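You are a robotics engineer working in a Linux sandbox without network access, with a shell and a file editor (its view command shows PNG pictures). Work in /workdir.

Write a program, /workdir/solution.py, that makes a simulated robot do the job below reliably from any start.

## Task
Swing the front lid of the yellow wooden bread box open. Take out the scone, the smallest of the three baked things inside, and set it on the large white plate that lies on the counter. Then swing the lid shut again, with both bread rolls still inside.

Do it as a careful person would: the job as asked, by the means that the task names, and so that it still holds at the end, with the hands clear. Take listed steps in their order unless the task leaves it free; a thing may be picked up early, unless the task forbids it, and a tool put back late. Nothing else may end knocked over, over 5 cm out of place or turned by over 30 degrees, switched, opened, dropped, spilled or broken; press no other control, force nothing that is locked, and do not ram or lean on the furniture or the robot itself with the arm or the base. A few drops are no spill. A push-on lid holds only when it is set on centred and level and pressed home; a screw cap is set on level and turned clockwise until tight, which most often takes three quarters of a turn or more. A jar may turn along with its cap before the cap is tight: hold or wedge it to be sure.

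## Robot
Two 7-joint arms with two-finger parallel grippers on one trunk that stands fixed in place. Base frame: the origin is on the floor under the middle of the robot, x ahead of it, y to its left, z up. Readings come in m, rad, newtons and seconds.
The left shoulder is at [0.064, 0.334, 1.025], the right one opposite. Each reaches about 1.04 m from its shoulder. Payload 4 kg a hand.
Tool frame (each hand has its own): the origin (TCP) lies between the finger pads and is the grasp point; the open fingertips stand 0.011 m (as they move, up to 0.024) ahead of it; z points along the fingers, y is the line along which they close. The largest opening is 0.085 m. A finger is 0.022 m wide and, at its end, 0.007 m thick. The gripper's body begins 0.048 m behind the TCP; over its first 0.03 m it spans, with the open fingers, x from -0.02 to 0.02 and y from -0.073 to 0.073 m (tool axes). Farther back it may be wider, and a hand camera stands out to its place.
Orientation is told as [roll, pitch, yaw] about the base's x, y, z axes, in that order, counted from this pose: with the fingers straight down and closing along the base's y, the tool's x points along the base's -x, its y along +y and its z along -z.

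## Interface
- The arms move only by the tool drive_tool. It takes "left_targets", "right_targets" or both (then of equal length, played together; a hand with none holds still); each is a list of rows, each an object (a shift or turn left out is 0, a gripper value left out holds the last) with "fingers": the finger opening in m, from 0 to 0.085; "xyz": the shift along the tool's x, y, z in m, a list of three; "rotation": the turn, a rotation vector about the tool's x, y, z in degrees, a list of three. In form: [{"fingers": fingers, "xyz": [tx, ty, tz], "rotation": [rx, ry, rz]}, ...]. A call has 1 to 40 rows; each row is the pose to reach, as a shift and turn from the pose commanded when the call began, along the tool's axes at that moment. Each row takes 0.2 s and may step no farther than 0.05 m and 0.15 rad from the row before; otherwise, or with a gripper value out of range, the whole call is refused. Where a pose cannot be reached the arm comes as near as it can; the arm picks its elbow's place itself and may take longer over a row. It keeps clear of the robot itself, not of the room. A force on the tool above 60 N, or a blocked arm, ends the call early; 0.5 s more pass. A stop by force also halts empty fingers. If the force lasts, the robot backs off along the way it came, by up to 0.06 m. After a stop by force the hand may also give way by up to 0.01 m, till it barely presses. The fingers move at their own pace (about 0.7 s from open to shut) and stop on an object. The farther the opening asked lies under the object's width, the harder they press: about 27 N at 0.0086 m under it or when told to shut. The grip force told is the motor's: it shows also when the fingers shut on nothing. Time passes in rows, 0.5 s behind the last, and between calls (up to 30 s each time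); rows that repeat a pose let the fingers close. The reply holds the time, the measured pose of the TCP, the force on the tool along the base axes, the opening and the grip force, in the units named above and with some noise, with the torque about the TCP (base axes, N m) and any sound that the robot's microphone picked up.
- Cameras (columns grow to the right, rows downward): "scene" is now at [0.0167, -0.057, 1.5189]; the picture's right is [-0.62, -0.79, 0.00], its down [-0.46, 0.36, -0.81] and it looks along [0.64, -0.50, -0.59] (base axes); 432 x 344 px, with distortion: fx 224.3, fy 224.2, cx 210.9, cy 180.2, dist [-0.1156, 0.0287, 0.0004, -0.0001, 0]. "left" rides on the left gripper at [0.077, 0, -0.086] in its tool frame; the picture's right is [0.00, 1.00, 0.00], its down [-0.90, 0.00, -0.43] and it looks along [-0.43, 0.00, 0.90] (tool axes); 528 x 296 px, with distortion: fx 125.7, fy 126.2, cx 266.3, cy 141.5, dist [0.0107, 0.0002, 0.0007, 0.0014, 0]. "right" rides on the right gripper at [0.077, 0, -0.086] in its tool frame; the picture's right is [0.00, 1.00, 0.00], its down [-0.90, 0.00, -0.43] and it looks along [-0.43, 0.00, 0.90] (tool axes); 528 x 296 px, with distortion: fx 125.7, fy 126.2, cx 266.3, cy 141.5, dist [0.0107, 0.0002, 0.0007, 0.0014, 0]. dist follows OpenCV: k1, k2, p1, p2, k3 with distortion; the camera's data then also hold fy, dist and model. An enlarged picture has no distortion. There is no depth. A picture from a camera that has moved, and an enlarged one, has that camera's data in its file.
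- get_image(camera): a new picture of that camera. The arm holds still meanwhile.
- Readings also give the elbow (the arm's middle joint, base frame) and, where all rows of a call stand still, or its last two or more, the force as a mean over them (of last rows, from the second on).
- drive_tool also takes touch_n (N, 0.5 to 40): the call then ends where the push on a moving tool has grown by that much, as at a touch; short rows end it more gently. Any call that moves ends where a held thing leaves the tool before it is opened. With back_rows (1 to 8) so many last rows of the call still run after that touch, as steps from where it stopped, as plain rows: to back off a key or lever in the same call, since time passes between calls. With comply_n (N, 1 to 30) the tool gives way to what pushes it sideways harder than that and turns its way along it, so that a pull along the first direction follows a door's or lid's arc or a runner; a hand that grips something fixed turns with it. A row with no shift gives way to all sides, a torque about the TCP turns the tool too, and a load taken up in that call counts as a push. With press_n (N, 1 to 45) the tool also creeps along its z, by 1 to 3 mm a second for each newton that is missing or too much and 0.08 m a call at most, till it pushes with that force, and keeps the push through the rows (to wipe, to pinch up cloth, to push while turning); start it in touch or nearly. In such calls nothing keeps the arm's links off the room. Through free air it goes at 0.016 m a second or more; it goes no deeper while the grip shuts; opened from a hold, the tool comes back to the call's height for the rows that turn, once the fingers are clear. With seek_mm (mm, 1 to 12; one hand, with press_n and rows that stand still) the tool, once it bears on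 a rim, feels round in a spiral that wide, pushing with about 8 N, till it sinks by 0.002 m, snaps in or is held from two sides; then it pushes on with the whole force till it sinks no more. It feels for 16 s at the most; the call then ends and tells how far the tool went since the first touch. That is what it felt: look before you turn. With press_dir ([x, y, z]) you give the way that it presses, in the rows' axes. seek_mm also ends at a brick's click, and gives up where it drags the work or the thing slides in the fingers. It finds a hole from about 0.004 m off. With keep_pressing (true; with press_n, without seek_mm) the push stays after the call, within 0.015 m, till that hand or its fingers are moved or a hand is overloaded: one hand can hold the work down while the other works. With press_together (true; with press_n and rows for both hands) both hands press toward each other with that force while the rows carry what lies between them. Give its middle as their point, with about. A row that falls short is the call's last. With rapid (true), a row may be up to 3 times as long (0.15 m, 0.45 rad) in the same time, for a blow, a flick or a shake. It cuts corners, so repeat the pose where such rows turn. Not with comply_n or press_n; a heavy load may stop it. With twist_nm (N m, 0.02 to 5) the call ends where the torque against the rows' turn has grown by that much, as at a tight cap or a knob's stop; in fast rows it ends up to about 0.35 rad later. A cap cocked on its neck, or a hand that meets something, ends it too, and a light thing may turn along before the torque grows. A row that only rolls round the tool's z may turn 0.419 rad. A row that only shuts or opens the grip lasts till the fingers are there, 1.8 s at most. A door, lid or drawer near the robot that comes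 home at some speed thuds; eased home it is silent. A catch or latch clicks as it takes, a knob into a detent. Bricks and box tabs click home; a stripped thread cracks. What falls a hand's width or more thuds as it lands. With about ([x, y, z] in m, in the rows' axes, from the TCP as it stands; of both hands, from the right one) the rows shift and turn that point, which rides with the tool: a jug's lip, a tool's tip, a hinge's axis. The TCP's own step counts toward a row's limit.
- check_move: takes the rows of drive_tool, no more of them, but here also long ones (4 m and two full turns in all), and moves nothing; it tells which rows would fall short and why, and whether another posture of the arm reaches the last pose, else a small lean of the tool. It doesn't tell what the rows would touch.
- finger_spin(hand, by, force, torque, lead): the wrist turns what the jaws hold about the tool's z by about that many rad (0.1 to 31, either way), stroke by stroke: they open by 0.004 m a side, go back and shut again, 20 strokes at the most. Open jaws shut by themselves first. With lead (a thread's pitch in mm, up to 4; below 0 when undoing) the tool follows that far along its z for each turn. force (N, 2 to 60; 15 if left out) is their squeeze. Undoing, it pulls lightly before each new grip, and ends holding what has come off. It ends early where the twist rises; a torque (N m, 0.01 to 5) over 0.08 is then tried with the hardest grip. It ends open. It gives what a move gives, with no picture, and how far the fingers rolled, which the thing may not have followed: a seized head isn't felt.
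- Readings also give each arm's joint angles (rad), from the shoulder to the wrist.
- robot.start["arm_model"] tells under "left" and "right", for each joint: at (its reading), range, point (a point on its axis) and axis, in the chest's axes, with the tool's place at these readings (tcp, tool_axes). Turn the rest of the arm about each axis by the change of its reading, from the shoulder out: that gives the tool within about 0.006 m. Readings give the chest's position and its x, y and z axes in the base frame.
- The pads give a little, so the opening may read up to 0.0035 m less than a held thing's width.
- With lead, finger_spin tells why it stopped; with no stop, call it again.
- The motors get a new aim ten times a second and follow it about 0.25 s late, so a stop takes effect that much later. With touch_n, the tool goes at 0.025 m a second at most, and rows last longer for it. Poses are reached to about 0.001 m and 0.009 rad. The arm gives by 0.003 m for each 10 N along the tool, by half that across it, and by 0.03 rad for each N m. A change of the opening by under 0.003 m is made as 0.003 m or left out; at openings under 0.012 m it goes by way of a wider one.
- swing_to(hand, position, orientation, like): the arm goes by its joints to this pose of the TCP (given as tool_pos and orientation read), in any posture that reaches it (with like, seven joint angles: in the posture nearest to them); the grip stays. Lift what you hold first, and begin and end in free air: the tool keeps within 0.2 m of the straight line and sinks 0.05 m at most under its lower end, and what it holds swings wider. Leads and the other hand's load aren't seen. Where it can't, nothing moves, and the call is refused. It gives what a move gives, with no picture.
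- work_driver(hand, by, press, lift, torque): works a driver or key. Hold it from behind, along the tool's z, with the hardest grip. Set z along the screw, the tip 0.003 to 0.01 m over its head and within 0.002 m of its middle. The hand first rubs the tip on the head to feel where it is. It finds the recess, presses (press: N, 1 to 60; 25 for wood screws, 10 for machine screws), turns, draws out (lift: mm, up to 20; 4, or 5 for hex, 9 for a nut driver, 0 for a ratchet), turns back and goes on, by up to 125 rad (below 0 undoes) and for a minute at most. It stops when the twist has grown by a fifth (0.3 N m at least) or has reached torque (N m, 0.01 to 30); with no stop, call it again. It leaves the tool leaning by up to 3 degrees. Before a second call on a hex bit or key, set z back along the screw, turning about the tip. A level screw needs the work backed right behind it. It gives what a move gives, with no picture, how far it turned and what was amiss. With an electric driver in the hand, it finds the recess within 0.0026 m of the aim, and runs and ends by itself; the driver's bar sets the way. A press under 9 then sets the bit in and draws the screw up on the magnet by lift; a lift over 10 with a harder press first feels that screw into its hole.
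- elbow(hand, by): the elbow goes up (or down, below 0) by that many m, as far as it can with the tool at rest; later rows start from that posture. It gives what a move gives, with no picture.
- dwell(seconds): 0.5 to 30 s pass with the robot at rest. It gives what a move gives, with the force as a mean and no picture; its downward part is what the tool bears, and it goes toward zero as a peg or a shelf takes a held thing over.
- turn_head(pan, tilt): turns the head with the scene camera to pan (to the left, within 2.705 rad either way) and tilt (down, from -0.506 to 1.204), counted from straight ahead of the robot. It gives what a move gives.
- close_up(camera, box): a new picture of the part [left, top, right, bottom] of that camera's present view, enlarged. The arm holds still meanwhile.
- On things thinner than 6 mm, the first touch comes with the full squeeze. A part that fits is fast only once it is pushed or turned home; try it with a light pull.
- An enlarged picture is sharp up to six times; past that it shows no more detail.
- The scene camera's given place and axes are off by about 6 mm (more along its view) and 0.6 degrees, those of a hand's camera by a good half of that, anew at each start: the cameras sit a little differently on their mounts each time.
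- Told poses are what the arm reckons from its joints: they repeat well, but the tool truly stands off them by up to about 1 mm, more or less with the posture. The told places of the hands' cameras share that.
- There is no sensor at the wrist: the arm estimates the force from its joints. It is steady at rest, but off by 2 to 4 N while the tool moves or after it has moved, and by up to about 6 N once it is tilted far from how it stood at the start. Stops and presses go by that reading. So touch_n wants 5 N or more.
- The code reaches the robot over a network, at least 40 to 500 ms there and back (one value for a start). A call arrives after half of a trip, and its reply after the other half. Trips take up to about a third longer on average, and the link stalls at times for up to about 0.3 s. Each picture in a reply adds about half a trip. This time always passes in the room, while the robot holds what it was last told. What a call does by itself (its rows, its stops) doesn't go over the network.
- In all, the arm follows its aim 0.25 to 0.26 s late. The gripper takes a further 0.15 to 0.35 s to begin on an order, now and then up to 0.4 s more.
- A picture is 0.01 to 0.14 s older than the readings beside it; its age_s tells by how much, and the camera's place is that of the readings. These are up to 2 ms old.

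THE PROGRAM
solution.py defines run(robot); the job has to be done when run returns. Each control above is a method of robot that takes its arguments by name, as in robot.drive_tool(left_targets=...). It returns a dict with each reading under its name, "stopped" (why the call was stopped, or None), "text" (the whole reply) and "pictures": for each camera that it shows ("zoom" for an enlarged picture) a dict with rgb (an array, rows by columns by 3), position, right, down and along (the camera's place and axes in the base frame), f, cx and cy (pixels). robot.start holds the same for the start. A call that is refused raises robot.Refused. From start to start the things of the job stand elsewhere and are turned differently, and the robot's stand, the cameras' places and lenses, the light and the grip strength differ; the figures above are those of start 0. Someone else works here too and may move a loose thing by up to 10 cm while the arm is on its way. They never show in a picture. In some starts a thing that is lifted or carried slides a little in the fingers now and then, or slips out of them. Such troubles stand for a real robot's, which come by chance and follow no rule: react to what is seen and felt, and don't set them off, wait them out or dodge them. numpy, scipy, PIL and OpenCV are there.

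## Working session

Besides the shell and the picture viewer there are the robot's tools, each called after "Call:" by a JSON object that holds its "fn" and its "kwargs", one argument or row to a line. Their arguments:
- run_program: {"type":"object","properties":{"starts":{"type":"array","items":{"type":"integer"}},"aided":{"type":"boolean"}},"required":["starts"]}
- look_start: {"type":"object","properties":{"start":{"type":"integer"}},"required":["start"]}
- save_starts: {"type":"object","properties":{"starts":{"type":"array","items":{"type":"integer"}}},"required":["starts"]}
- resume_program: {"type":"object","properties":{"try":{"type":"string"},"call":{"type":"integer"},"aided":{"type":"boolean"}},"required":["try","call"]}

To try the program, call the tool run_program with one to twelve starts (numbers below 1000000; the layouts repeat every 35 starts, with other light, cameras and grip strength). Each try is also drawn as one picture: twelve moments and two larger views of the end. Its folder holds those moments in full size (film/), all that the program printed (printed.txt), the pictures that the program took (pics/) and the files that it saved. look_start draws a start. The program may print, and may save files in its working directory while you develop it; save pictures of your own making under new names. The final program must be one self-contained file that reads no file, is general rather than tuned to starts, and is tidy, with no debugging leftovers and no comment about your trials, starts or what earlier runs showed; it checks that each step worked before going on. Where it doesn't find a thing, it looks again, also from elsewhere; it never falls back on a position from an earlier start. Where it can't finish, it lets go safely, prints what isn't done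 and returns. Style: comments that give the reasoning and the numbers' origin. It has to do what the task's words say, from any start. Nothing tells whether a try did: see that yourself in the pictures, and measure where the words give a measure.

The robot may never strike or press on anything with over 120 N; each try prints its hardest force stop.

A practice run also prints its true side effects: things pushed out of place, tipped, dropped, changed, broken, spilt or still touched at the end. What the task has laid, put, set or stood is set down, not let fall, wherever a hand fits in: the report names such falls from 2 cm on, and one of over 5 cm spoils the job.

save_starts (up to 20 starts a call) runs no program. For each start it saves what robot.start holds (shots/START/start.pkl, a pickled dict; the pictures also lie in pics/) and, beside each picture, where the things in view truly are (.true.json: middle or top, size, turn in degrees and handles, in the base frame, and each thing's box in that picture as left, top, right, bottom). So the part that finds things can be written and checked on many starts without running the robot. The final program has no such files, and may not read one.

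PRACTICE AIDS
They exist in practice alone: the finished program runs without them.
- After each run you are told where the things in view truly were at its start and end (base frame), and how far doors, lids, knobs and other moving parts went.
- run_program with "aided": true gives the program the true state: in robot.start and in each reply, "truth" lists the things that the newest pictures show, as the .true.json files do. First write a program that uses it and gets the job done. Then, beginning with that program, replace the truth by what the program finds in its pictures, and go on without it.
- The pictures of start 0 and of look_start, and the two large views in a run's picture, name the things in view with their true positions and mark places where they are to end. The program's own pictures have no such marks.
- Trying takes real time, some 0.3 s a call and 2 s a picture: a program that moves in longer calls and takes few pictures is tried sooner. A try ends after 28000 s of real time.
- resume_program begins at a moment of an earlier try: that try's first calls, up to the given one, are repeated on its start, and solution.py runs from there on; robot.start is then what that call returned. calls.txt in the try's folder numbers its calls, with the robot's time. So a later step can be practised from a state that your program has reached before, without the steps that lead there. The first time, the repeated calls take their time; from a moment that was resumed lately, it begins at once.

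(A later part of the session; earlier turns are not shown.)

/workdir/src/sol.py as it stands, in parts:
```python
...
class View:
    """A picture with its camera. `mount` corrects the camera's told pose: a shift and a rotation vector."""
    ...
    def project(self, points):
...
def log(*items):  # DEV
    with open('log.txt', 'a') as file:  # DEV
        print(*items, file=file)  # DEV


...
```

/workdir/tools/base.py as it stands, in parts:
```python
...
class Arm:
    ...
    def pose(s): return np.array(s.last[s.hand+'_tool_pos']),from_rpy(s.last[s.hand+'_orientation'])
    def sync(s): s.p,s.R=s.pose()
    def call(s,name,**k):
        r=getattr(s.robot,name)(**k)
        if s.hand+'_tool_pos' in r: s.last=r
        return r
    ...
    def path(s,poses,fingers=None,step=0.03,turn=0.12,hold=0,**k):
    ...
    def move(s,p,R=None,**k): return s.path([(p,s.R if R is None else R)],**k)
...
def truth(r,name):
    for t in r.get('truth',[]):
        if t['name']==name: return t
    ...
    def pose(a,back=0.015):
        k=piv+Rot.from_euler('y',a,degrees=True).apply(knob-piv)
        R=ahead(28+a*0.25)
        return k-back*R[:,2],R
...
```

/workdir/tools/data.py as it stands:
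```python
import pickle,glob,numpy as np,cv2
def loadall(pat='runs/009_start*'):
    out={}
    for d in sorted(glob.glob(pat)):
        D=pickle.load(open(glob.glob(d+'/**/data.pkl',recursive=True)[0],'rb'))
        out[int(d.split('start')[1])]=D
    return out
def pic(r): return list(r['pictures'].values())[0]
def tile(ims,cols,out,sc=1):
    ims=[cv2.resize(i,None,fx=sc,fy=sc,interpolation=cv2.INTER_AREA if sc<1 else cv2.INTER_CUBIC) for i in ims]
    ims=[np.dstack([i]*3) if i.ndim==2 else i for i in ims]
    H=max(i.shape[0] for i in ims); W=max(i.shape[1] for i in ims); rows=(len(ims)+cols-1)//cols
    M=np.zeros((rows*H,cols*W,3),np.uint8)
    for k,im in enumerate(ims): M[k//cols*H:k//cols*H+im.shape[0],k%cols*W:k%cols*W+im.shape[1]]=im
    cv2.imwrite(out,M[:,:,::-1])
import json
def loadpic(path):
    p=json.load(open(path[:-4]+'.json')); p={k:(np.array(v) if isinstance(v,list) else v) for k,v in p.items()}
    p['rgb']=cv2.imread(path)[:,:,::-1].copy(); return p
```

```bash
        """The middle of three readings at rest: single ones scatter by 0.3 N, and jump while the fingers move."""
        forces = []
        for _ in range(3):
            self.reading = self.robot.dwell(seconds=0.5)
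            forces.append(self.read("gripper_force"))
        log('  grip', self.read('grip_width'), forces)  # DEV
        return np.median(forces)


def easy_yaw(position, pitch, wanted):
    """The yaw nearest to `wanted` that keeps the wrist 0.33 m from the shoulder, as far as the elbow folds."""
    for yaw in sorted(range(-70, 71, 2), key=lambda yaw: abs(yaw - wanted)):
        wrist = position - WRIST_BEHIND * facing(pitch, yaw)[:, 2]
        if np.linalg.norm(wrist - SHOULDER) > 0.33:
            return yaw
    return wanted


# The job

class Job:
    def __init__(self, robot):
        self.robot = robot
        self.arm = Arm(robot, "right")
        self.mount = np.zeros(6)
        self.box = self.plate = None
        self.rolls = []
        self.yaw = 0.0  # the hand's heading while it handles the scone
        self.hang = None  # while the scone is in the fingers: the TCP's height over its foot
        self.look_pose = None  # from where the scone was seen on the plate

    # Pictures

    def picture(self, of=None):
        """A picture from the hand's camera, enlarged to the points `of` if they are given."""
        if of is None:
            return self.robot.get_image(camera="right")["pictures"]["right"]
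        lens, (position, axes) = self.robot.start["pictures"]["right"], self.arm.pose()
        local = ((of - position) @ axes - CAMERA_AT) @ CAMERA_AXES
        pixels = [lens["cx"], lens["cy"]] + lens["f"] * local[:, :2] / np.maximum(local[:, 2:], 0.01)
        pixels = np.clip(pixels, 0, lens["rgb"].shape[1::-1])
        if np.ptp(pixels, axis=0).min() < 10:  # out of view
            return self.picture()
        frame = [int(side) for side in (*pixels.min(axis=0), *pixels.max(axis=0))]
        return self.robot.close_up(camera="right", box=frame)["pictures"]["zoom"]

    def look(self, of=None):
        return View(self.picture(of), self.mount)

    def head_look(self):
        return View(self.robot.get_image(camera="scene")["pictures"]["scene"])

    def stand_before_box(self, local, pitch):
        self.arm.go(self.box.world(local), self.box.axes @ facing(pitch), fingers=WIDE)

    def front_picture(self, aside=0.0):
        """A picture of the box and the fingertips, from low enough to see under the open lid."""
        self.stand_before_box([-0.275, aside, 0.085], 20)
        corners = self.box.world(np.vstack([on_arc(SIDE_R + 0.01, np.linspace(-5, 70, 6), y) for y in (-0.22, 0.22)]))
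        position, axes = self.arm.pose()
        return self.picture(np.vstack([corners, position - 0.025 * (axes[:, 0] + axes[:, 2])]))

    # The lid

    def survey(self):
        """Find the box, measure it from far, from the front and from near the knob; return the lid's angle."""
        for yaw in (0, 25, -25):
            self.arm.go(LOOKOUT, facing(20, yaw), fingers=WIDE)
            overview = self.picture()
            self.box = search_box(View(overview))
            if self.box is None:
                continue
            front = self.front_picture()
            self.stand_before_box([-0.21, 0, 0.043], 28)
            self.box, self.mount, share = calibrate(self.box, front, [overview, self.picture()])
            log('box', self.box.params, self.mount, share)  # DEV
            if share > 0.6:
                return lid_angle(self.box, View(front, self.mount))
        raise Unfinished("the bread box was not found")

    def look_at_lid(self):
        """The lid's angle. The box is loose, so it is measured anew if it isn't where it was."""
        view = View(self.front_picture(), self.mount)
        box, share = refine_box(self.box, view, (0.008, 0.004))
        log('refit', (box.params - self.box.params) * [1000, 1000, 1000, 1], share, 'lid', round(lid_angle(box, view), 1))  # DEV
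        if share < 0.5 or apart(box.hinge, self.box.hinge) > 0.006:
            return self.survey()
        return lid_angle(box, view)

    def knob_pose(self, angle, back=0.0):
        """The hand's pose at the knob, with the TCP 15 mm short of it so that the fingertips clear the lid.

        The knob is round and turns in the pads. The hand is steep at the bottom, to clear the plate
        and the scone, and flat at the top, for its camera to clear the things on the box.
        """
        axes = self.box.axes @ facing(np.interp(angle, [0, LID_OPEN], [36, 20]))
        return self.box.world(on_arc(KNOB_R, KNOB_ANGLE + angle, 0.0)) - (0.015 + back) * axes[:, 2], axes

    def swing_lid(self, start, end):
        """Take the knob, lead it along its arc, and ease it over the last 5 degrees to the stop."""
        arm = self.arm
        arm.go(*self.knob_pose(start, 0.05), fingers=0.04)
        arm.follow([self.knob_pose(start)], touch_n=10)
        arm.set_fingers(KNOB_WIDTH - 0.0075)  # about 20 N
        if abs(arm.read("grip_width") - KNOB_WIDTH) < 0.005:
            angles = np.linspace(start, end, 2 + int(abs(end - start) / 2.5))[1:]
            arc = [self.knob_pose(angle) for angle in angles]
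            if arm.follow(arc[:-2], loaded=True):
                arm.follow(arc[-2:], step=0.0015, loaded=True, touch_n=8)
        arm.set_fingers(0.04)
        arm.back_off(0.05)

    def set_lid(self, angle, goal, slack):
        for _ in range(3):
            self.swing_lid(np.clip(angle, 0, LID_OPEN), goal)
            angle = self.look_at_lid()
            if abs(angle - goal) < slack:
                return
        raise Unfinished(f"the lid stays at {angle:.0f} degrees")

    # Finding the buns and the plate

    def look_inside(self, scone_count):
        """Check that the box holds both rolls and so many scones, and return the scones."""
        for aside in (0.0, 0.07, -0.07):
            scones, self.rolls = search_buns(View(self.front_picture(aside), self.mount), self.box.floor_spots())
            if len(scones) == scone_count and len(self.rolls) == 2:
                return scones
        raise Unfinished(f"the box shows {len(self.rolls)} rolls and {len(scones)} scones")

    def see_plate(self):
        """Look for the plate from where the arm is: by the hand's camera, else by the less exact one in the head."""
        for look in (self.look, self.head_look):
            plate = search_plate(look(), self.box.counter, self.plate)
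            if plate is not None:
                self.plate = plate
                return True
        return False

    def find_plate(self):
        """Look for the plate, if need be from other places and all over the counter."""
        if self.see_plate():
            return
        self.plate = None
        for aside, yaw in ((0.0, 0), (0.2, -25), (-0.15, 25)):
            self.arm.go(LOOKOUT + aside * Y, facing(20, yaw))
            if self.see_plate():
                return
        raise Unfinished("the plate was not found")

    def on_ground(self, points):
        """The points on the box's floor, the plate or the counter below these points."""
        feet, off_middle = np.array(points), apart(points, self.plate)
        height = np.where(off_middle < PLATE_R, np.interp(off_middle, [0.04, 0.08], [PLATE_WELL, PLATE_RIM]), 0.0)
        feet[..., 2] = self.box.counter + np.where(self.box.holds(points), FLOOR_Z - COUNTER_Z, height)
        return feet

    def match_scone(self, near, reach):
        """The best place for the scone within `reach`, in or before the box and clear of the rolls, and its match."""
        feet = self.on_ground(spots_round(near, reach, 0.003))
        free = self.box.holds(feet) | (self.box.local(feet)[:, 0] < FOOT_X)
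        for roll in self.rolls:
            free &= apart(feet, roll) > SCONE_WIDTH
        half = reach + SCONE_WIDTH / 2
        view = self.look(near + grid([-half, half], [-half, half], [0, BUN_HEIGHT]))
        match = match_bun(view, feet, SCONE) * free
        log('  scone', reach, feet[match.argmax()], match.max().round(2))  # DEV
        return feet[match.argmax()], match.max()

    def see_scone(self, near):
        """The scone's foot, or None. It is sought close by, then widely; only a close-up counts as proof."""
        scone, match = self.match_scone(near, 0.04)
        if match < IS_BUN or apart(scone, near) > 0.03:
            scone, match = self.match_scone(self.match_scone(near, 0.2)[0], 0.04)
        self.truth('see', scone)  # DEV
        return scone if match > IS_BUN else None

    def truth(self, tag, seen=None):  # DEV
        if 'truth' not in self.robot.start: return  # DEV
        for t in self.robot.get_image(camera='right')['truth']:  # DEV
            if t['name'] == 'scone':  # DEV
                log('TRUTH', tag, t['centre'], 'rel', ((t['centre'] - self.arm.pose()[0]) * 1000).round(1), 'yaw', t['yaw'], 'tilt', t['tilt'], '' if seen is None else ((seen - t['centre'])[:2] * 1000).round(1))  # DEV

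    def find_scone(self, near):
        """Look for the scone from here, from higher up (out from under the lid), from the front and from afar."""
        position, axes = self.arm.pose()
        x, y, z = self.box.local(position)
        stands = [(self.box.world([min(x, -0.2), y, z + 0.05]), axes),
                  (self.box.world([-0.275, 0, 0.12]), self.box.axes @ facing(20)), (LOOKOUT, facing(20))]
        while (scone := self.see_scone(near)) is None:
            if not stands:
                raise Unfinished("the scone was lost from sight")
            self.arm.go(*stands.pop(0))
        return scone

    # Handling the scone

    def lies_deep(self, scone):
        """Whether the hand's camera would meet the open lid before the pads are round the scone."""
        return self.box.holds(scone) and self.box.local(scone)[0] > -0.06

    def grip_pose(self, scone):
        """The hand's pose round the scone. Pictures place the scone 5 mm too near, which is added here."""
        x, y, _ = self.box.local(scone)
        if not self.box.holds(scone):
            self.yaw = easy_yaw(scone, OPEN_AIR_PITCH, self.yaw)
            position = scone + turned(Z, self.yaw) @ [0.005, 0.0, 0.026]
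            # The fingertips reach 17 mm below the TCP, and must clear the plate's rim.
            position[2] = max(position[2], self.on_ground(scone + on_circle(0.055))[:, 2].max() + 0.02)
            return position, facing(OPEN_AIR_PITCH, self.yaw)
        # Near a side wall the hand comes in slanting, so that its knuckles stay 12 mm off the wall.
        overlap = abs(y) + KNUCKLES_Y + 0.012 - INNER_Y
        self.yaw = self.box.yaw + np.sign(y) * np.degrees(np.clip(overlap / KNUCKLES_BEHIND, 0, 0.4))
        if self.lies_deep(scone):
            # As flat, low and deep as the hand fits: its underside is 6 mm over the floor, its camera just off the lid.
            return self.box.world([min(x + 0.005, -0.022), y, FLOOR_Z + 0.036]), facing(15, self.yaw)
        return scone + turned(Z, self.yaw) @ [0.005, 0.0, 0.027], facing(26, self.yaw)

    def reach_round(self, scone):
        """Put the open fingers round the scone, after a last look from 9 cm off. Returns where it is."""
        for _ in range(4):
            position, axes = self.grip_pose(scone)
            self.arm.go(position - 0.09 * axes[:, 2], axes, fingers=WIDE)
            expected, scone = scone, self.find_scone(scone)
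            if apart(scone, expected) < 0.012 and self.arm.miss(position) < 0.1:
                position, axes = self.grip_pose(scone)
                self.arm.follow([(position - 0.05 * axes[:, 2], axes), (position, axes)], touch_n=8)
                return scone
        raise Unfinished("the scone does not stay in one place")

    def squeeze(self):
        """Close gently: to the scone's width, which centres it, then by the squash. Returns whether it is held.

        If it is barely felt, the pads are on a narrower part and close by the gripper's least step more.
        """
        self.arm.set_fingers(SCONE_WIDTH)
        for more in (0.0, 0.0031, 0.0062):
            self.arm.set_fingers(SCONE_WIDTH - SQUASH - more)
            if self.arm.grip_force() > 0.9:
                self.truth('squeezed')  # DEV
                return True
        return False

    def holding(self):
        """Empty fingers read 0.3 N at most."""
        return self.arm.read("gripper_force") > 0.9 or self.arm.grip_force() > 0.35

    def carry(self, position, axes):
        """Move the scone at 6 cm/s. A mere slide in the pads stops a call too, so the grip decides whether to go on."""
        for _ in range(5):
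            self.arm.follow([(position, axes)], step=0.012)
            self.truth('carry')  # DEV
            if not self.holding():
                self.hang = None
                return False
            if self.arm.miss(position) < 0.006:
                return True
        return False

    def draw_out_to(self, x):
        """Carry the scone level and straight back, until the TCP is at this x of the box."""
        position, axes = self.arm.pose()
        return self.carry(position - turned(Z, self.yaw) @ X * (self.box.local(position)[0] - x), axes)

    def bring_to_plate(self):
        """Carry the scone over the plate's middle, only 15 mm higher than the rim, so that a slip does no harm."""
        position, axes = self.arm.pose()
        position[2] = self.box.counter + PLATE_RIM + 0.015 + self.hang
        if not self.carry(position, axes):
            return
        if self.box.holds(position) and not self.draw_out_to(FOOT_X - 0.06):
            return
        for _ in range(4):  # the plate is looked at again from above, and followed if it was moved
            position[:2] = self.plate[:2]
            self.yaw = easy_yaw(position, OPEN_AIR_PITCH, self.yaw)
            if not self.carry(position, facing(OPEN_AIR_PITCH, self.yaw)):
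                return
            if not self.see_plate() or apart(self.plate, position) < 0.015:
                return

    def let_go(self):
        """Lower the scone, if it is held, onto what is below it; then open the fingers and draw back."""
        if self.hang is not None:
            position, axes = self.arm.pose()
            self.arm.follow([(self.on_ground(position) + self.hang * Z, axes)], step=0.004, touch_n=6)
            self.hang = None
        self.truth('let go')  # DEV
        self.arm.set_fingers(WIDE)
        self.arm.back_off(0.09)

    def move_scone(self, scone):
        """Grip the scone once and take it as far as that grip allows. Returns where it is seen afterwards.

        Deep in the box only the fingertips get to it. They cannot lift it safely, but they can draw
        it forward over the floor to where the whole pads fit round it.
        """
        scone = self.reach_round(scone)
        if self.squeeze():
            if self.lies_deep(scone):
                self.draw_out_to(-0.095)
            else:
                self.hang = self.arm.pose()[0][2] - scone[2]
                self.bring_to_plate()
        near = self.arm.pose()[0]
        self.let_go()
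        if not self.box.holds(near):
            self.find_plate()
        return self.find_scone(self.on_ground(near))

    def put_on_plate(self, scone):
        for _ in range(12):
            if apart(scone, self.plate) < ON_PLATE:
                self.look_pose = self.arm.pose()
                return
            scone = self.move_scone(scone)
        raise Unfinished("the scone keeps slipping")

    # The steps

    def open_lid(self):
        Arm(self.robot, "left").go(LEFT_REST, step=0.04)
        self.arm.swing(LOOKOUT, facing(20), LOOKOUT_JOINTS)
        self.set_lid(self.survey(), LID_OPEN, slack=3.0)

    def serve_scone(self):
        scone, = self.look_inside(1)
        # The arm now hides much of the plate, so the head's first picture gives the lead.
        self.plate = search_plate(View(self.robot.start["pictures"]["scene"]), self.box.counter, None)
        if self.plate is None:
            self.find_plate()
        self.put_on_plate(scone)

    def shut_lid(self):
        self.look_inside(0)
        self.set_lid(self.look_at_lid(), -1.0, slack=2.5)  # aimed a degree past shut, so that it ends at its stop

    def check_plate(self):
        """See that the scone still stands on the plate, and put it back if not. The hand ends clear of both."""
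        position, axes = self.look_pose
        self.arm.go(position + 0.03 * Z, axes)
        self.find_plate()
        self.put_on_plate(self.find_scone(self.plate))
        self.arm.go(self.arm.pose()[0] + 0.06 * Z)

    def give_up(self):
        """Leave nothing in the hand. An open hand stays where it is."""
        try:
            if self.arm.read("grip_width") < WIDE - 0.005:
                self.let_go()
        except (Unfinished, self.robot.Refused) as reason:
            print(f"The hand could not draw back ({reason}).")


def log(*items):  # DEV
    with open('log.txt', 'a') as file:  # DEV
        print(*items, file=file)  # DEV


def run(robot):
    np.set_printoptions(precision=4, suppress=True, linewidth=200)  # DEV
    job = Job(robot)
    steps = [("open the lid", job.open_lid), ("set the scone on the plate", job.serve_scone),
             ("shut the lid", job.shut_lid), ("check the plate", job.check_plate)]
    for done, (_, step) in enumerate(steps):
        try:
            step()
        except (Unfinished, robot.Refused) as reason:
            job.give_up()
            print(f"Not done: {', '.join(name for name, _ in steps[done:])} ({reason}).")
            return
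    print("Done: the scone is on the plate, and the lid is shut on both rolls.")
EOF
python --version; python -c "
import sys; sys.path.insert(0,'src'); import sol"; cp src/sol.py solution.py; awk 'length>120 && !/# DEV/' src/sol.py
```

```text
Python 3.13.15
```

Call:
{"fn": "run_program", "kwargs": {
  "starts": [0,5,6,31],
  "aided": true
}}

```text
start 0: the program ran to its end; ended at 128 s after 86 calls; force stops 0; side effects: none; picture: runs/025_start0/film.png
truly, at the start (base frame, m): bread box lid middle [0.878, -0.3, 1.016], turned to -0.0 degrees (shut 0.0, open 50.0); supper plate middle [0.605, -0.567, 0.921], turned 157.0 degrees; front right burner grate middle [0.61, 0.182, 0.932], turned -90.0 degrees; front right burner knob middle [0.442, 0.12, 0.838], turned to 0.0 degrees (shut 0.0, open 200.0); back right burner knob middle [0.442, 0.198, 0.838], turned to 0.0 degrees (shut 0.0, open 200.0)
truly, at the end (base frame, m): bread box lid middle [0.878, -0.3, 1.016], turned to -0.0 degrees (shut 0.0, open 50.0); scone middle [0.602, -0.569, 0.939], turned -82.0 degrees; supper plate middle [0.605, -0.567, 0.921], turned 157.0 degrees; left cancel key middle [0.821, -0.605, 0.955], slid to -0.0 (shut 0.0, open 0.003); toast shade dial middle [0.815, -0.655, 0.96], turned to 0.0 degrees (shut 0.0, open 240.0); right cancel key middle [0.821, -0.705, 0.955], slid to -0.0 (shut 0.0, open 0.003); left toaster lever middle [0.886, -0.596, 1.046], slid to -0.0 (shut 0.0, open 0.066); corner chest top drawer middle [0.685, -0.449, 0.752], slid to 0.0 (shut 0.0, open 0.4); right toaster lever middle [0.886, -0.714, 1.046], slid to -0.0 (shut 0.0, open 0.066); toaster middle [0.925, -0.655, 1.003], turned -90.0 degrees; front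 right burner grate middle [0.61, 0.182, 0.932], turned -90.0 degrees; back right burner knob middle [0.442, 0.198, 0.838], turned to 0.0 degrees (shut 0.0, open 200.0)
truly, parts that move: bread box lid turns from 0 (shut) to 50 (open) degrees: -0 at the start, -0 to 49.9 on the way, -0 at the end; front right burner knob turns from 0 (shut) to 200 (open) degrees: 0 at the start, 0 to 0 on the way, 0 at the end; back right burner knob turns from 0 (shut) to 200 (open) degrees: 0 at the start, 0 to 0 on the way, 0 at the end; left cancel key slides from 0 (shut) to 3 (open) mm: -0 at the start, -0 to -0 on the way, -0 at the end; left toaster lever slides from 0 (shut) to 66 (open) mm: -0 at the start, -0 to -0 on the way, -0 at the end; corner chest top drawer slides from 0 (shut) to 400 (open) mm: 0 at the start, 0 to 0 on the way, 0 at the end; toast shade dial turns from 0 (shut) to 240 (open) degrees: 0 at the start, 0 to 0 on the way, 0 at the end; right cancel key slides from 0 (shut) to 3 (open) mm: -0 at the start, -0 to -0 on the way, -0 at the end
Done: the scone is on the plate, and the lid is shut on both rolls.

start 5: the program ran to its end; ended at 122 s after 78 calls; force stops 0; side effects: none; picture: runs/025_start5/film.png
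truly, at the start (base frame, m): bread box lid middle [0.878, -0.25, 1.016], turned to -0.0 degrees (shut 0.0, open 50.0); supper plate middle [0.626, -0.396, 0.921], turned -158.0 degrees; front right burner knob middle [0.442, 0.17, 0.838], turned to 0.0 degrees (shut 0.0, open 200.0); front right burner grate middle [0.61, 0.232, 0.932], turned -90.0 degrees; back right burner knob middle [0.442, 0.248, 0.838], turned to 0.0 degrees (shut 0.0, open 200.0)
truly, at the end (base frame, m): bread box lid middle [0.878, -0.25, 1.016], turned to -0.0 degrees (shut 0.0, open 50.0); scone middle [0.629, -0.403, 0.939], turned -69.0 degrees; supper plate middle [0.626, -0.396, 0.921], turned -158.0 degrees; left cancel key middle [0.822, -0.555, 0.955], slid to -0.0 (shut 0.0, open 0.003); toast shade dial middle [0.815, -0.605, 0.96], turned to 0.0 degrees (shut 0.0, open 240.0); corner chest top drawer middle [0.685, -0.399, 0.752], slid to 0.0 (shut 0.0, open 0.4); left toaster lever middle [0.886, -0.546, 1.046], slid to -0.0 (shut 0.0, open 0.066); right cancel key middle [0.822, -0.655, 0.955], slid to -0.0 (shut 0.0, open 0.003); front right burner grate middle [0.61, 0.232, 0.932], turned -90.0 degrees; right toaster lever middle [0.886, -0.664, 1.046], slid to -0.0 (shut 0.0, open 0.066); toaster middle [0.925, -0.605, 1.003], turned -90.0 degrees; back right burner knob middle [0.442, 0.248, 0.838], turned to 0.0 degrees (shut 0.0, open 200.0); honey bottle middle [0.99, -0.37, 1.163], turned -90.0 degrees; front right burner knob middle [0.442, 0.17, 0.838], turned to 0.0 degrees (shut 0.0, open 200.0)
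truly, parts that move: bread box lid turns from 0 (shut) to 50 (open) degrees: -0 at the start, -0 to 49.7 on the way, -0 at the end; front right burner knob turns from 0 (shut) to 200 (open) degrees: 0 at the start, 0 to 0 on the way, 0 at the end; back right burner knob turns from 0 (shut) to 200 (open) degrees: 0 at the start, 0 to 0 on the way, 0 at the end; left toaster lever slides from 0 (shut) to 66 (open) mm: -0 at the start, -0 to -0 on the way, -0 at the end; toast shade dial turns from 0 (shut) to 240 (open) degrees: 0 at the start, 0 to 0 on the way, 0 at the end; corner chest top drawer slides from 0 (shut) to 400 (open) mm: 0 at the start, 0 to 0 on the way, 0 at the end; right cancel key slides from 0 (shut) to 3 (open) mm: -0 at the start, -0 to -0 on the way, -0 at the end; left cancel key slides from 0 (shut) to 3 (open) mm: -0 at the start, -0 to -0 on the way, -0 at the end
Done: the scone is on the plate, and the lid is shut on both rolls.

start 6: the program ran to its end; ended at 156 s after 103 calls; force stops 0; side effects: none; picture: runs/025_start6/film.png
truly, at the start (base frame, m): bread box lid middle [0.878, -0.25, 1.016], turned to -0.0 degrees (shut 0.0, open 50.0); supper plate middle [0.613, -0.284, 0.921], turned -113.0 degrees; front right burner knob middle [0.442, 0.17, 0.838], turned to 0.0 degrees (shut 0.0, open 200.0); front right burner grate middle [0.61, 0.232, 0.932], turned -90.0 degrees; back right burner knob middle [0.442, 0.248, 0.838], turned to 0.0 degrees (shut 0.0, open 200.0)
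truly, at the end (base frame, m): bread box lid middle [0.878, -0.25, 1.016], turned to -0.0 degrees (shut 0.0, open 50.0); scone middle [0.606, -0.278, 0.946], turned -101.0 degrees; supper plate middle [0.613, -0.284, 0.921], turned -113.0 degrees; cabinet light switch middle [0.802, -0.23, 1.313], slid to 0.0 (shut 0.0, open 0.014); corner chest top drawer middle [0.685, -0.399, 0.752], slid to 0.0 (shut 0.0, open 0.4); front right burner grate middle [0.61, 0.232, 0.932], turned -90.0 degrees; left cancel key middle [0.822, -0.555, 0.955], slid to -0.0 (shut 0.0, open 0.003); back right burner knob middle [0.442, 0.248, 0.838], turned to 0.0 degrees (shut 0.0, open 200.0); left toaster lever middle [0.886, -0.546, 1.046], slid to -0.0 (shut 0.0, open 0.066)
truly, parts that move: bread box lid turns from 0 (shut) to 50 (open) degrees: -0 at the start, -0 to 49.8 on the way, -0 at the end; front right burner knob turns from 0 (shut) to 200 (open) degrees: 0 at the start, 0 to 0 on the way, 0 at the end; back right burner knob turns from 0 (shut) to 200 (open) degrees: 0 at the start, 0 to 0 on the way, 0 at the end; cabinet light switch slides from 0 (shut) to 14 (open) mm: 0 at the start, 0 to 0 on the way, 0 at the end; left toaster lever slides from 0 (shut) to 66 (open) mm: -0 at the start, -0 to -0 on the way, -0 at the end; toast shade dial turns from 0 (shut) to 240 (open) degrees: 0 at the start, 0 to 0 on the way, 0 at the end; corner chest top drawer slides from 0 (shut) to 400 (open) mm: 0 at the start, 0 to 0 on the way, 0 at the end; left cancel key slides from 0 (shut) to 3 (open) mm: -0 at the start, -0 to -0 on the way, -0 at the end
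Done: the scone is on the plate, and the lid is shut on both rolls.

start 31: the program ran to its end; ended at 131 s after 94 calls; force stops 0; side effects: none; picture: runs/025_start31/film.png
truly, at the start (base frame, m): bread box lid middle [0.878, -0.25, 1.016], turned to -0.0 degrees (shut 0.0, open 50.0); supper plate middle [0.651, -0.549, 0.921], turned -109.0 degrees; front right burner grate middle [0.61, 0.232, 0.932], turned -90.0 degrees; front right burner knob middle [0.442, 0.17, 0.838], turned to 0.0 degrees (shut 0.0, open 200.0); back right burner knob middle [0.442, 0.248, 0.838], turned to 0.0 degrees (shut 0.0, open 200.0)
truly, at the end (base frame, m): bread box lid middle [0.878, -0.25, 1.016], turned to -0.0 degrees (shut 0.0, open 50.0); scone middle [0.647, -0.546, 0.939], turned -70.0 degrees; supper plate middle [0.651, -0.549, 0.921], turned -109.0 degrees; toast shade dial middle [0.815, -0.605, 0.96], turned to 0.0 degrees (shut 0.0, open 240.0); left cancel key middle [0.821, -0.555, 0.955], slid to -0.0 (shut 0.0, open 0.003); right cancel key middle [0.821, -0.655, 0.955], slid to -0.0 (shut 0.0, open 0.003); left toaster lever middle [0.886, -0.546, 1.046], slid to -0.0 (shut 0.0, open 0.066); right toaster lever middle [0.886, -0.664, 1.046], slid to -0.0 (shut 0.0, open 0.066); toaster middle [0.925, -0.605, 1.003], turned -90.0 degrees; corner chest top drawer middle [0.685, -0.399, 0.752], slid to 0.0 (shut 0.0, open 0.4); front right burner grate middle [0.61, 0.232, 0.932], turned -90.0 degrees; back right burner knob middle [0.442, 0.248, 0.838], turned to 0.0 degrees (shut 0.0, open 200.0); front right burner knob middle [0.442, 0.17, 0.838], turned to 0.0 degrees (shut 0.0, open 200.0)
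truly, parts that move: bread box lid turns from 0 (shut) to 50 (open) degrees: -0 at the start, -0 to 49.3 on the way, -0 at the end; front right burner knob turns from 0 (shut) to 200 (open) degrees: 0 at the start, 0 to 0 on the way, 0 at the end; back right burner knob turns from 0 (shut) to 200 (open) degrees: 0 at the start, 0 to 0 on the way, 0 at the end; left cancel key slides from 0 (shut) to 3 (open) mm: -0 at the start, -0 to -0 on the way, -0 at the end; left toaster lever slides from 0 (shut) to 66 (open) mm: -0 at the start, -0 to -0 on the way, -0 at the end; toast shade dial turns from 0 (shut) to 240 (open) degrees: 0 at the start, 0 to 0 on the way, 0 at the end; corner chest top drawer slides from 0 (shut) to 400 (open) mm: 0 at the start, 0 to 0 on the way, 0 at the end; right cancel key slides from 0 (shut) to 3 (open) mm: -0 at the start, -0 to -0 on the way, -0 at the end
Done: the scone is on the plate, and the lid is shut on both rolls.
```

```bash
cd /workdir; cat > tools/lg.sh <<'EOF'
#!/bin/bash
# compact log: lg.sh rundir from to
f=$(find $1 -name log.txt | head -1)
sed -n "${2:-1},${3:-999}p" $f | sed -E 's/err \[[^]]*\] //; s/ q \[[^]]*\]//; s/ +/ /g; s/\[ /[/g; s/ \]/]/g; s/\(right hand\)//; s/stopped in //' | cut -c1-${4:-130}
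EOF
chmod +x tools/lg.sh; tools/lg.sh runs/025_start6 22 200
```

```text
t 43.8 [0.877 -0.1508 0.9871] F [0.4, 0.3, -0.1] w 0.0852 0.0 
 scone 0.04 [0.9666 -0.1403 0.9283] 0.85
TRUTH see [0.97, -0.14, 0.954] rel [93. 10.8 -33.1] yaw -90.0 tilt 0 [-3.4 -0.3]
t 49.2 [0.9628 -0.1407 0.9644] F [-1.5, -0.7, 1.1] w 0.0852 0.0 
t 51.0 [0.9631 -0.1409 0.9647] F [-0.5, 0.2, 1.0] w 0.0684 0.0 
t 52.8 [0.9631 -0.141 0.9653] F [-0.9, 0.2, 1.6] w 0.0612 1.9 
 grip 0.0612 [2.6, 2.2, 2.4]
TRUTH squeezed [0.971, -0.14, 0.954] rel [7.9 1. -11.3] yaw -90.0 tilt 0 
t 59.3 [0.8917 -0.1519 0.9652] F [1.9, 0.6, 0.5] w 0.0607 1.7 
TRUTH carry [0.903, -0.15, 0.954] rel [11.3 1.9 -11.2] yaw -84.0 tilt 1 
TRUTH let go [0.903, -0.15, 0.954] rel [11.3 1.9 -11.2] yaw -84.0 tilt 1 
t 62.0 [0.8917 -0.1518 0.965] F [-0.2, -0.1, 0.2] w 0.0852 0.1 
t 63.4 [0.8056 -0.1644 0.9883] F [1.4, 0.1, -0.5] w 0.0852 0.0 
 scone 0.04 [0.8997 -0.1499 0.9283] 0.78
TRUTH see [0.903, -0.15, 0.954] rel [97.4 14.4 -34.3] yaw -84.0 tilt 0 [-3.3 0.1]
t 65.8 [0.824 -0.1499 0.9955] F [0.3, -0.4, 0.6] w 0.0852 0.1 
 scone 0.04 [0.8987 -0.1509 0.9283] 0.79
TRUTH see [0.903, -0.15, 0.954] rel [79. -0.1 -41.5] yaw -84.0 tilt 0 [-4.3 -0.9]
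t 71.2 [0.904 -0.1507 0.9547] F [0.7, -0.2, 0.9] w 0.0852 0.1 
t 73.0 [0.9037 -0.1504 0.9542] F [0.4, 0.2, 0.0] w 0.0684 0.0 
t 74.7 [0.9035 -0.1502 0.9546] F [0.0, 0.3, 1.0] w 0.0607 1.6 
 grip 0.0607 [2.1, 1.0, 1.6]
TRUTH squeezed [0.904, -0.15, 0.954] rel [0.4 0.3 -0.3] yaw -82.0 tilt 2 
t 80.7 [0.9038 -0.151 0.9718] F [0.7, -0.3, -0.3] w 0.0607 1.5 
TRUTH carry [0.897, -0.15, 0.964] rel [-6.8 1. -7.8] yaw -82.0 tilt 31 
t 83.6 [0.8077 -0.1505 0.9711] F [1.9, 0.6, 1.6] w 0.0605 0.3 row 9 : the held thing left the tool 
TRUTH carry [0.797, -0.146, 0.941] rel [-10.7 4.5 -30.1] yaw -101.0 tilt 77 
 grip 0.0605 [0.1, 0.0, 0.1]
TRUTH let go [0.797, -0.146, 0.941] rel [-10.7 4.4 -30.1] yaw -101.0 tilt 77 
t 90.2 [0.8077 -0.1504 0.9711] F [1.6, 0.6, 1.0] w 0.0852 0.0 
t 91.9 [0.7265 -0.15 1.0116] F [0.4, 0.6, -0.4] w 0.0852 0.1 
plate 0.6117 -0.2825 0.27
plate 0.6156 -0.2818 0.67
 scone 0.04 [0.7947 -0.1424 0.9083] 0.74
TRUTH see [0.797, -0.146, 0.941] rel [70.5 4. -70.6] yaw -101.0 tilt 77 [-2.3 3.6]
t 94.9 [0.7243 -0.1424 0.997] F [1.1, -1.8, 0.8] w 0.0852 0.0 
 scone 0.04 [0.8117 -0.1494 0.9083] 0.71
TRUTH see [0.797, -0.146, 0.941] rel [72.7 -3.6 -56.] yaw -101.0 tilt 77 [14.7 -3.4]
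t 97.0 [0.7413 -0.149 0.9966] F [-0.2, 0.6, 0.7] w 0.0852 0.1 
 scone 0.04 [0.8017 -0.1504 0.9083] 0.73
TRUTH see [0.797, -0.146, 0.941] rel [55.7 3. -55.6] yaw -101.0 tilt 77 [4.7 -4.4]
t 102.1 [0.8071 -0.1512 0.9483] F [-1.0, 0.7, 2.0] w 0.0852 0.0 
t 104.1 [0.8067 -0.1511 0.9484] F [0.3, -0.9, 2.4] w 0.0665 1.0 
t 105.9 [0.8064 -0.1508 0.9488] F [0.1, 0.0, 2.0] w 0.06 2.1 
 grip 0.06 [2.5, 2.2, 1.8]
TRUTH squeezed [0.796, -0.148, 0.941] rel [-10.5 2.8 -7.8] yaw -95.0 tilt 77 
t 111.9 [0.8073 -0.1511 0.9853] F [-0.1, -0.5, -1.0] w 0.06 2.8 
TRUTH carry [0.797, -0.149, 0.978] rel [-10.3 2.1 -7.3] yaw -95.0 tilt 77 
t 117.2 [0.6147 -0.2815 0.9858] F [-0.2, 1.2, 0.0] w 0.06 2.3 
TRUTH carry [0.605, -0.278, 0.978] rel [-9.7 3.5 -7.8] yaw -101.0 tilt 78 
plate 0.6116 -0.2829 0.6
t 120.7 [0.6148 -0.2814 0.9543] F [0.4, 0.1, 0.5] w 0.06 2.4 
TRUTH let go [0.605, -0.278, 0.947] rel [-9.8 3.4 -7.3] yaw -101.0 tilt 78 
t 123.2 [0.6148 -0.2817 0.9544] F [-0.3, 0.3, 0.8] w 0.0852 0.0 
t 124.8 [0.5392 -0.2734 1.0027] F [1.2, 1.3, -0.5] w 0.0852 0.1 
plate 0.6103 -0.2829 0.88
 scone 0.04 [0.6047 -0.2765 0.9133] 0.78
TRUTH see [0.606, -0.278, 0.946] rel [66.8 -4.6 -56.7] yaw -101.0 tilt 77 [-1.3 1.5]
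t 128.2 [0.7116 -0.2497 1.0145] F [-0.3, -0.6, 0.5] w 0.0852 0.0 
 bun [0.9613 -0.2503 0.9283] 0.72 0.99
 bun [0.964 -0.3583 0.9283] 0.7 0.97
 next 0.39
t 129.8 [0.7098 -0.2505 1.0155] F [1.1, 0.3, 0.5] w 0.0852 0.1 
refit [0.1985 -0.194 -0.1492 -0.0344] 1.0 lid 50.0
t 132.3 [0.8341 -0.2491 1.0885] F [-0.4, -0.1, -0.2] w 0.0408 0.1 
t 135.1 [0.88 -0.2514 1.071] F [-0.8, 0.1, 1.4] w 0.0408 0.0 
t 136.9 [0.8802 -0.2505 1.0721] F [0.9, 1.7, 1.7] w 0.0175 28.1 
t 141.5 [0.812 -0.2503 0.9669] F [-0.9, 0.8, 3.5] w 0.0175 27.9 
t 144.3 [0.811 -0.2502 0.9577] F [-0.9, 0.3, 6.4] w 0.0175 27.6 
t 146.5 [0.811 -0.2502 0.9577] F [1.3, 0.2, 1.2] w 0.0401 0.2 
t 147.7 [0.7699 -0.2502 0.9835] F [1.6, 0.0, 0.8] w 0.0401 0.0 
t 149.6 [0.7109 -0.2494 1.0151] F [0.7, -0.2, 1.3] w 0.0852 0.1 
refit [0.2353 0.0108 -0.3017 -0.0199] 1.0 lid 0.1
t 152.8 [0.54 -0.2739 1.0336] F [-0.3, 1.0, -0.5] w 0.0852 0.0 
plate 0.611 -0.2829 0.85
 scone 0.04 [0.61 -0.2809 0.9133] 0.76
TRUTH see [0.606, -0.278, 0.946] rel [66. -4.1 -87.6] yaw -101.0 tilt 77 [4. -2.9]
t 156.3 [0.5395 -0.273 1.0926] F [1.2, -0.2, -1.2] w 0.0852 0.1 
```

View /workdir/runs/025_start6/film.png

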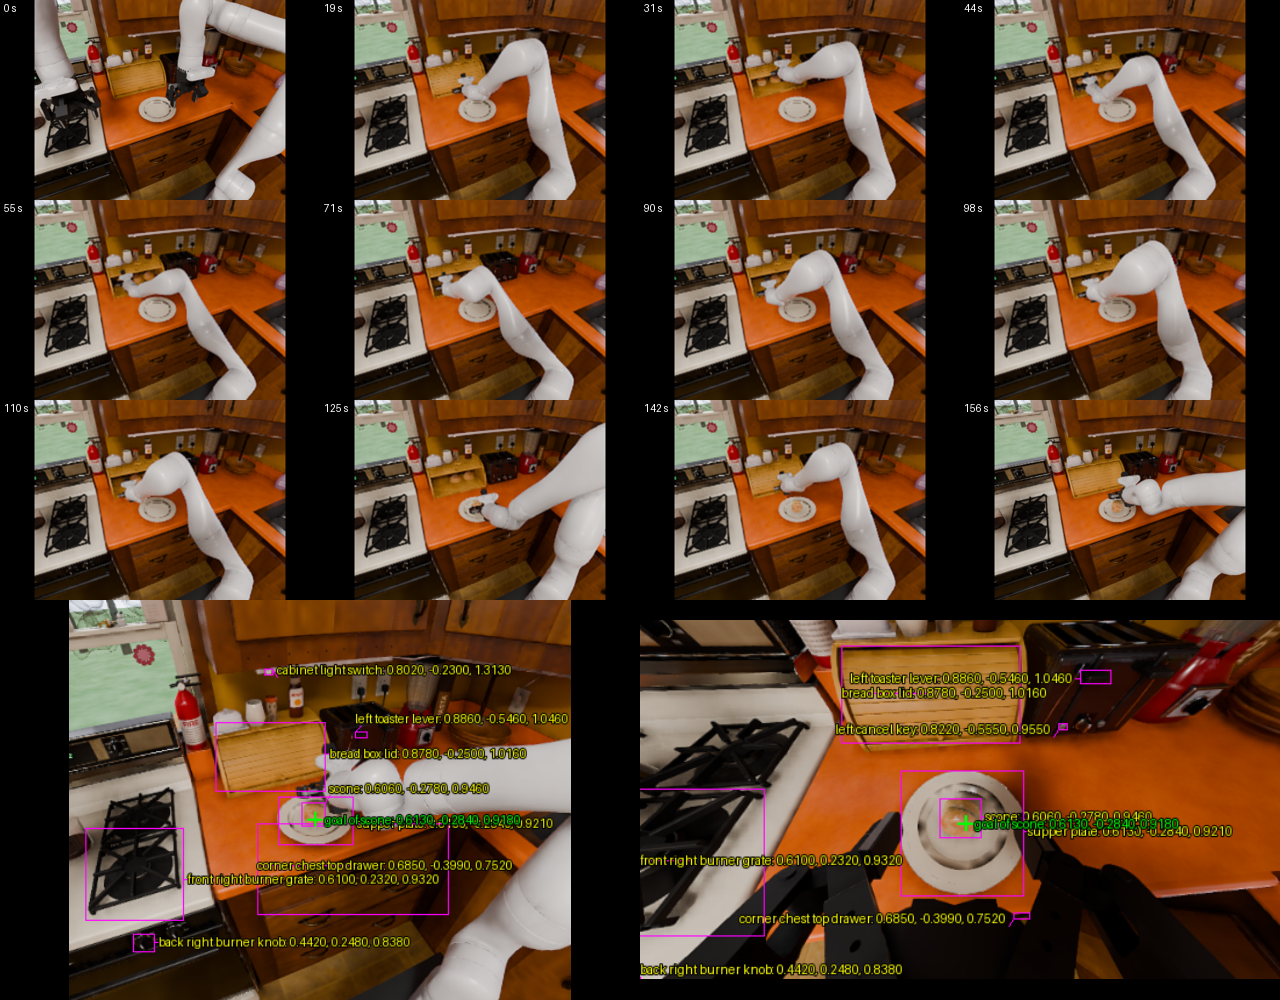

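```bash
cd /workdir; for s in 0 5 31; do echo == $s; tools/lg.sh runs/025_start$s | grep -E "TRUTH (sq|carry|let)|grip|thud|held" | cut -c1-100; done; python - <<'EOF'
import sys,glob,numpy as np,cv2
sys.path.insert(0,'tools'); sys.path.insert(0,'src')
from data import *; import sol
ims=[]
for f,c in [(sorted(glob.glob('runs/025_start0/pics/*zoom.png'))[3],[0.97,-0.19,0.954]),(sorted(glob.glob('runs/025_start0/pics/*zoom.png'))[2],[0.97,-0.19,0.954]),(sorted(glob.glob('runs/025_start6/pics/*zoom.png'))[6],None),(sorted(glob.glob('runs/025_start6/pics/*zoom.png'))[-1],None)]:
    p=loadpic(f); im=p['rgb']
    if c is not None:
        v=sol.View(p); u=v.project(np.array(c)); r=int(0.055*p['f']/np.linalg.norm(np.array(c)-v.position))
        im=im[max(0,int(u[1])-r):int(u[1])+r,max(0,int(u[0])-r):int(u[0])+r]
    ims.append(cv2.resize(im,(int(400*im.shape[1]/im.shape[0]),400),interpolation=cv2.INTER_CUBIC))
cv2.imwrite('/tmp/a.png',np.hstack(ims)[:,:,::-1])
EOF
```

```text
== 0
 grip 0.0612 [2.5, 1.3, 1.9]
TRUTH squeezed [0.971, -0.19, 0.954] rel [9.1 1. -12.2] yaw -90.0 tilt 0 
t 53.9 [0.9256 -0.1973 0.9652] F [0.6, -0.6, -0.8] w 0.0608 1.7 row 4 : the held thing left the tool
TRUTH carry [0.938, -0.196, 0.954] rel [12.4 1.3 -11.2] yaw -86.0 tilt 1 
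TRUTH carry [0.903, -0.2, 0.954] rel [12.8 1.9 -12.5] yaw -84.0 tilt 2 
TRUTH let go [0.903, -0.2, 0.954] rel [12.8 1.9 -12.5] yaw -84.0 tilt 2 
 grip 0.0612 [1.8, 1.6, 1.6]
TRUTH squeezed [0.904, -0.199, 0.954] rel [-0.4 1.1 -3.2] yaw -82.0 tilt 1 
t 73.8 [0.9043 -0.2003 0.9729] F [1.2, -2.5, -1.7] w 0.0608 1.0 row 2 : the held thing left the tool
TRUTH carry [0.904, -0.2, 0.97] rel [-0.3 0.3 -2.9] yaw -82.0 tilt 2 
TRUTH carry [0.768, -0.199, 0.969] rel [0.2 0.4 -3.9] yaw -82.0 tilt 2 
 grip 0.0608 [0.7, 1.3, 1.2]
TRUTH carry [0.604, -0.571, 0.972] rel [-0.2 0. -2.9] yaw -82.0 tilt 8 
 grip 0.0608 [1.2, 0.7, 0.8]
TRUTH let go [0.603, -0.57, 0.939] rel [-1.8 0. -3.8] yaw -82.0 tilt 2 
== 5
t 50.4 [0.9623 -0.1403 0.9653] F [3.6, -1.4, 1.2] w 0.064 1.2 row 3 : the held thing left the tool 
 grip 0.0616 [1.4, 1.6, 1.8]
TRUTH squeezed [0.973, -0.14, 0.954] rel [10.7 0.6 -11.9] yaw -89.0 tilt 0 
TRUTH carry [0.916, -0.148, 0.954] rel [26.5 3.1 -11.] yaw -69.0 tilt 0 
TRUTH let go [0.916, -0.148, 0.954] rel [26.5 3.1 -11.] yaw -69.0 tilt 0 
 grip 0.0595 [1.8, 2.6, 1.4]
TRUTH squeezed [0.917, -0.147, 0.954] rel [0.8 -0.3 -1.7] yaw -69.0 tilt 0 
TRUTH carry [0.918, -0.147, 0.971] rel [0.8 0. -1.4] yaw -69.0 tilt 0 
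TRUTH carry [0.768, -0.154, 0.971] rel [0.6 -0.5 -2.] yaw -69.0 tilt 0 
TRUTH carry [0.63, -0.403, 0.972] rel [0. -0.3 -1.9] yaw -69.0 tilt 7 
TRUTH let go [0.629, -0.403, 0.939] rel [-0.9 0. -1.7] yaw -69.0 tilt 0 
== 31
t 52.0 [0.9619 -0.1387 0.9629] F [0.4, 1.8, 0.4] w 0.0626 1.0 row 3 : the held thing left the tool 
 grip 0.0616 [1.8, 0.8, 1.8]
TRUTH squeezed [0.975, -0.137, 0.954] rel [13.4 1.7 -9.3] yaw -88.0 tilt 1 
TRUTH carry [0.917, -0.146, 0.954] rel [27.3 4. -8.7] yaw -71.0 tilt 1 
 grip 0.0612 [0.6, 1.1, 0.6]
TRUTH let go [0.918, -0.147, 0.954] rel [28.2 3. -8.7] yaw -70.0 tilt 1 
 grip 0.0598 [1.5, 1.1, 1.3]
TRUTH squeezed [0.919, -0.145, 0.954] rel [0. 0.1 -2.1] yaw -70.0 tilt 0 
TRUTH carry [0.919, -0.144, 0.971] rel [-0.3 0.2 -2.] yaw -70.0 tilt 0 
 grip 0.0598 [1.2, 1.7, 1.0]
TRUTH carry [0.767, -0.152, 0.971] rel [-0.7 -0.4 -2.2] yaw -70.0 tilt 0 
 grip 0.0598 [0.9, 1.5, 1.6]
TRUTH carry [0.649, -0.546, 0.97] rel [-0.9 -0.1 -2.3] yaw -71.0 tilt 7 
 grip 0.0598 [1.2, 0.8, 1.6]
TRUTH let go [0.648, -0.546, 0.939] rel [-1.5 -0.3 -2.4] yaw -70.0 tilt 0 
```

View /tmp/a.png

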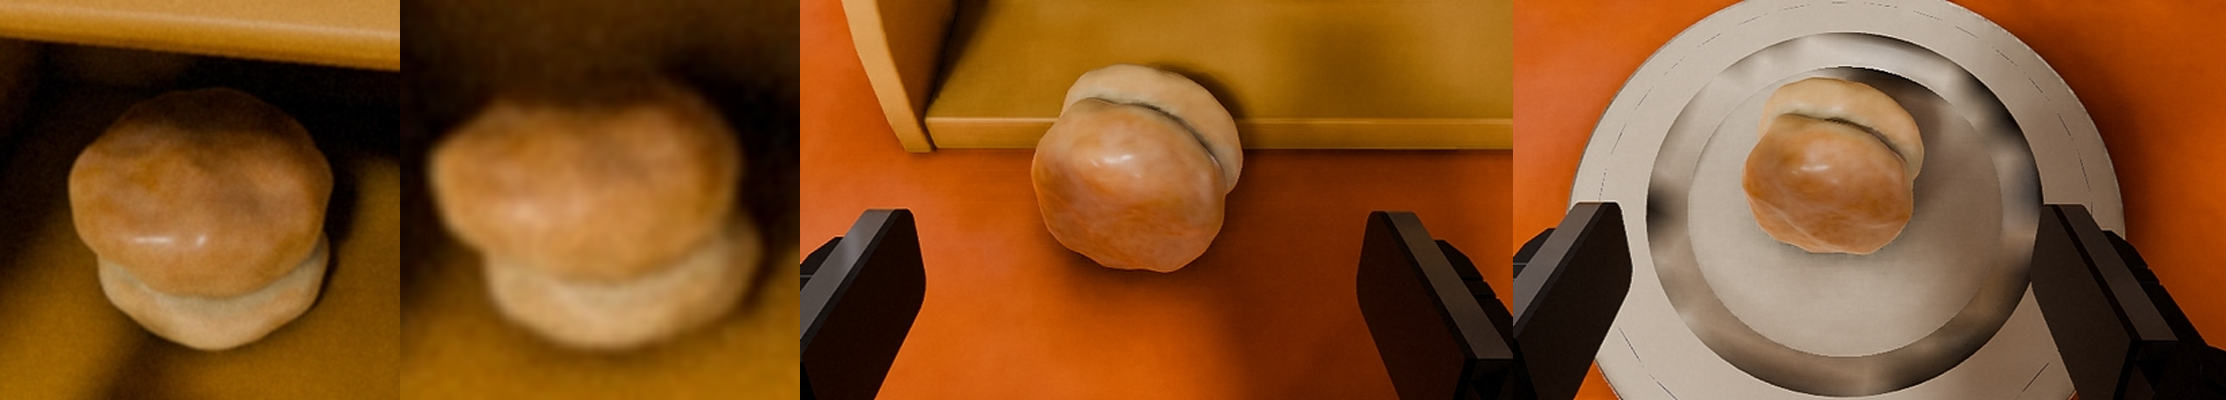

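```bash
cd /workdir; grep -n " 71.2 s" runs/025_start6/calls.txt; cat > tools/e23.py <<'EOF'
CASES=[(0,8),(0,8),(0,12),(0,4),(5,8),(-5,8),(5,12),(-5,12),(0,0),(0,0),(0,-2)]
def run(robot):
    A=Arm(robot); R=A.R.copy()
    def T():
        t=truth(robot.get_image(camera='right'),'scone'); return np.array(t['centre']),t['tilt'],t['yaw']
    def rel():
        c,t,y=T(); return f"{((c-A.pose()[0])*1000).round(0)[[0,2]]} t{t} F{A.last['right_gripper_force']}"
    for dx,dz in CASES:
        c,t,y=T()
        if t>20: break
        p=c+np.array([dx,0,dz])/1000
        A.move(p,R,step=0.005)
        for w in [68,60.5]: A.call('drive_tool',right_targets=[{'fingers':w/1000}]*3)
        A.call('dwell',seconds=1); A.sync()
        out=[rel()]
        for d in ([0,0,0.017],[-0.04,0,0.017],[0,0,0.017],[0,0,0]):
            r=A.move(p+d,R,step=0.012)
            if r['stopped']: out.append('L'); A.move(p+d,R,step=0.012)
            if d[0] or d[2]==0: out.append(rel())
        A.call('drive_tool',right_targets=[{'fingers':0.085}]*3); A.sync()
        print(dx,dz,'yaw',y,' | '.join(out))
EOF
cat tools/base.py tools/e23.py > solution.py
```

```text
40:40 71.2 s drive_tool
```

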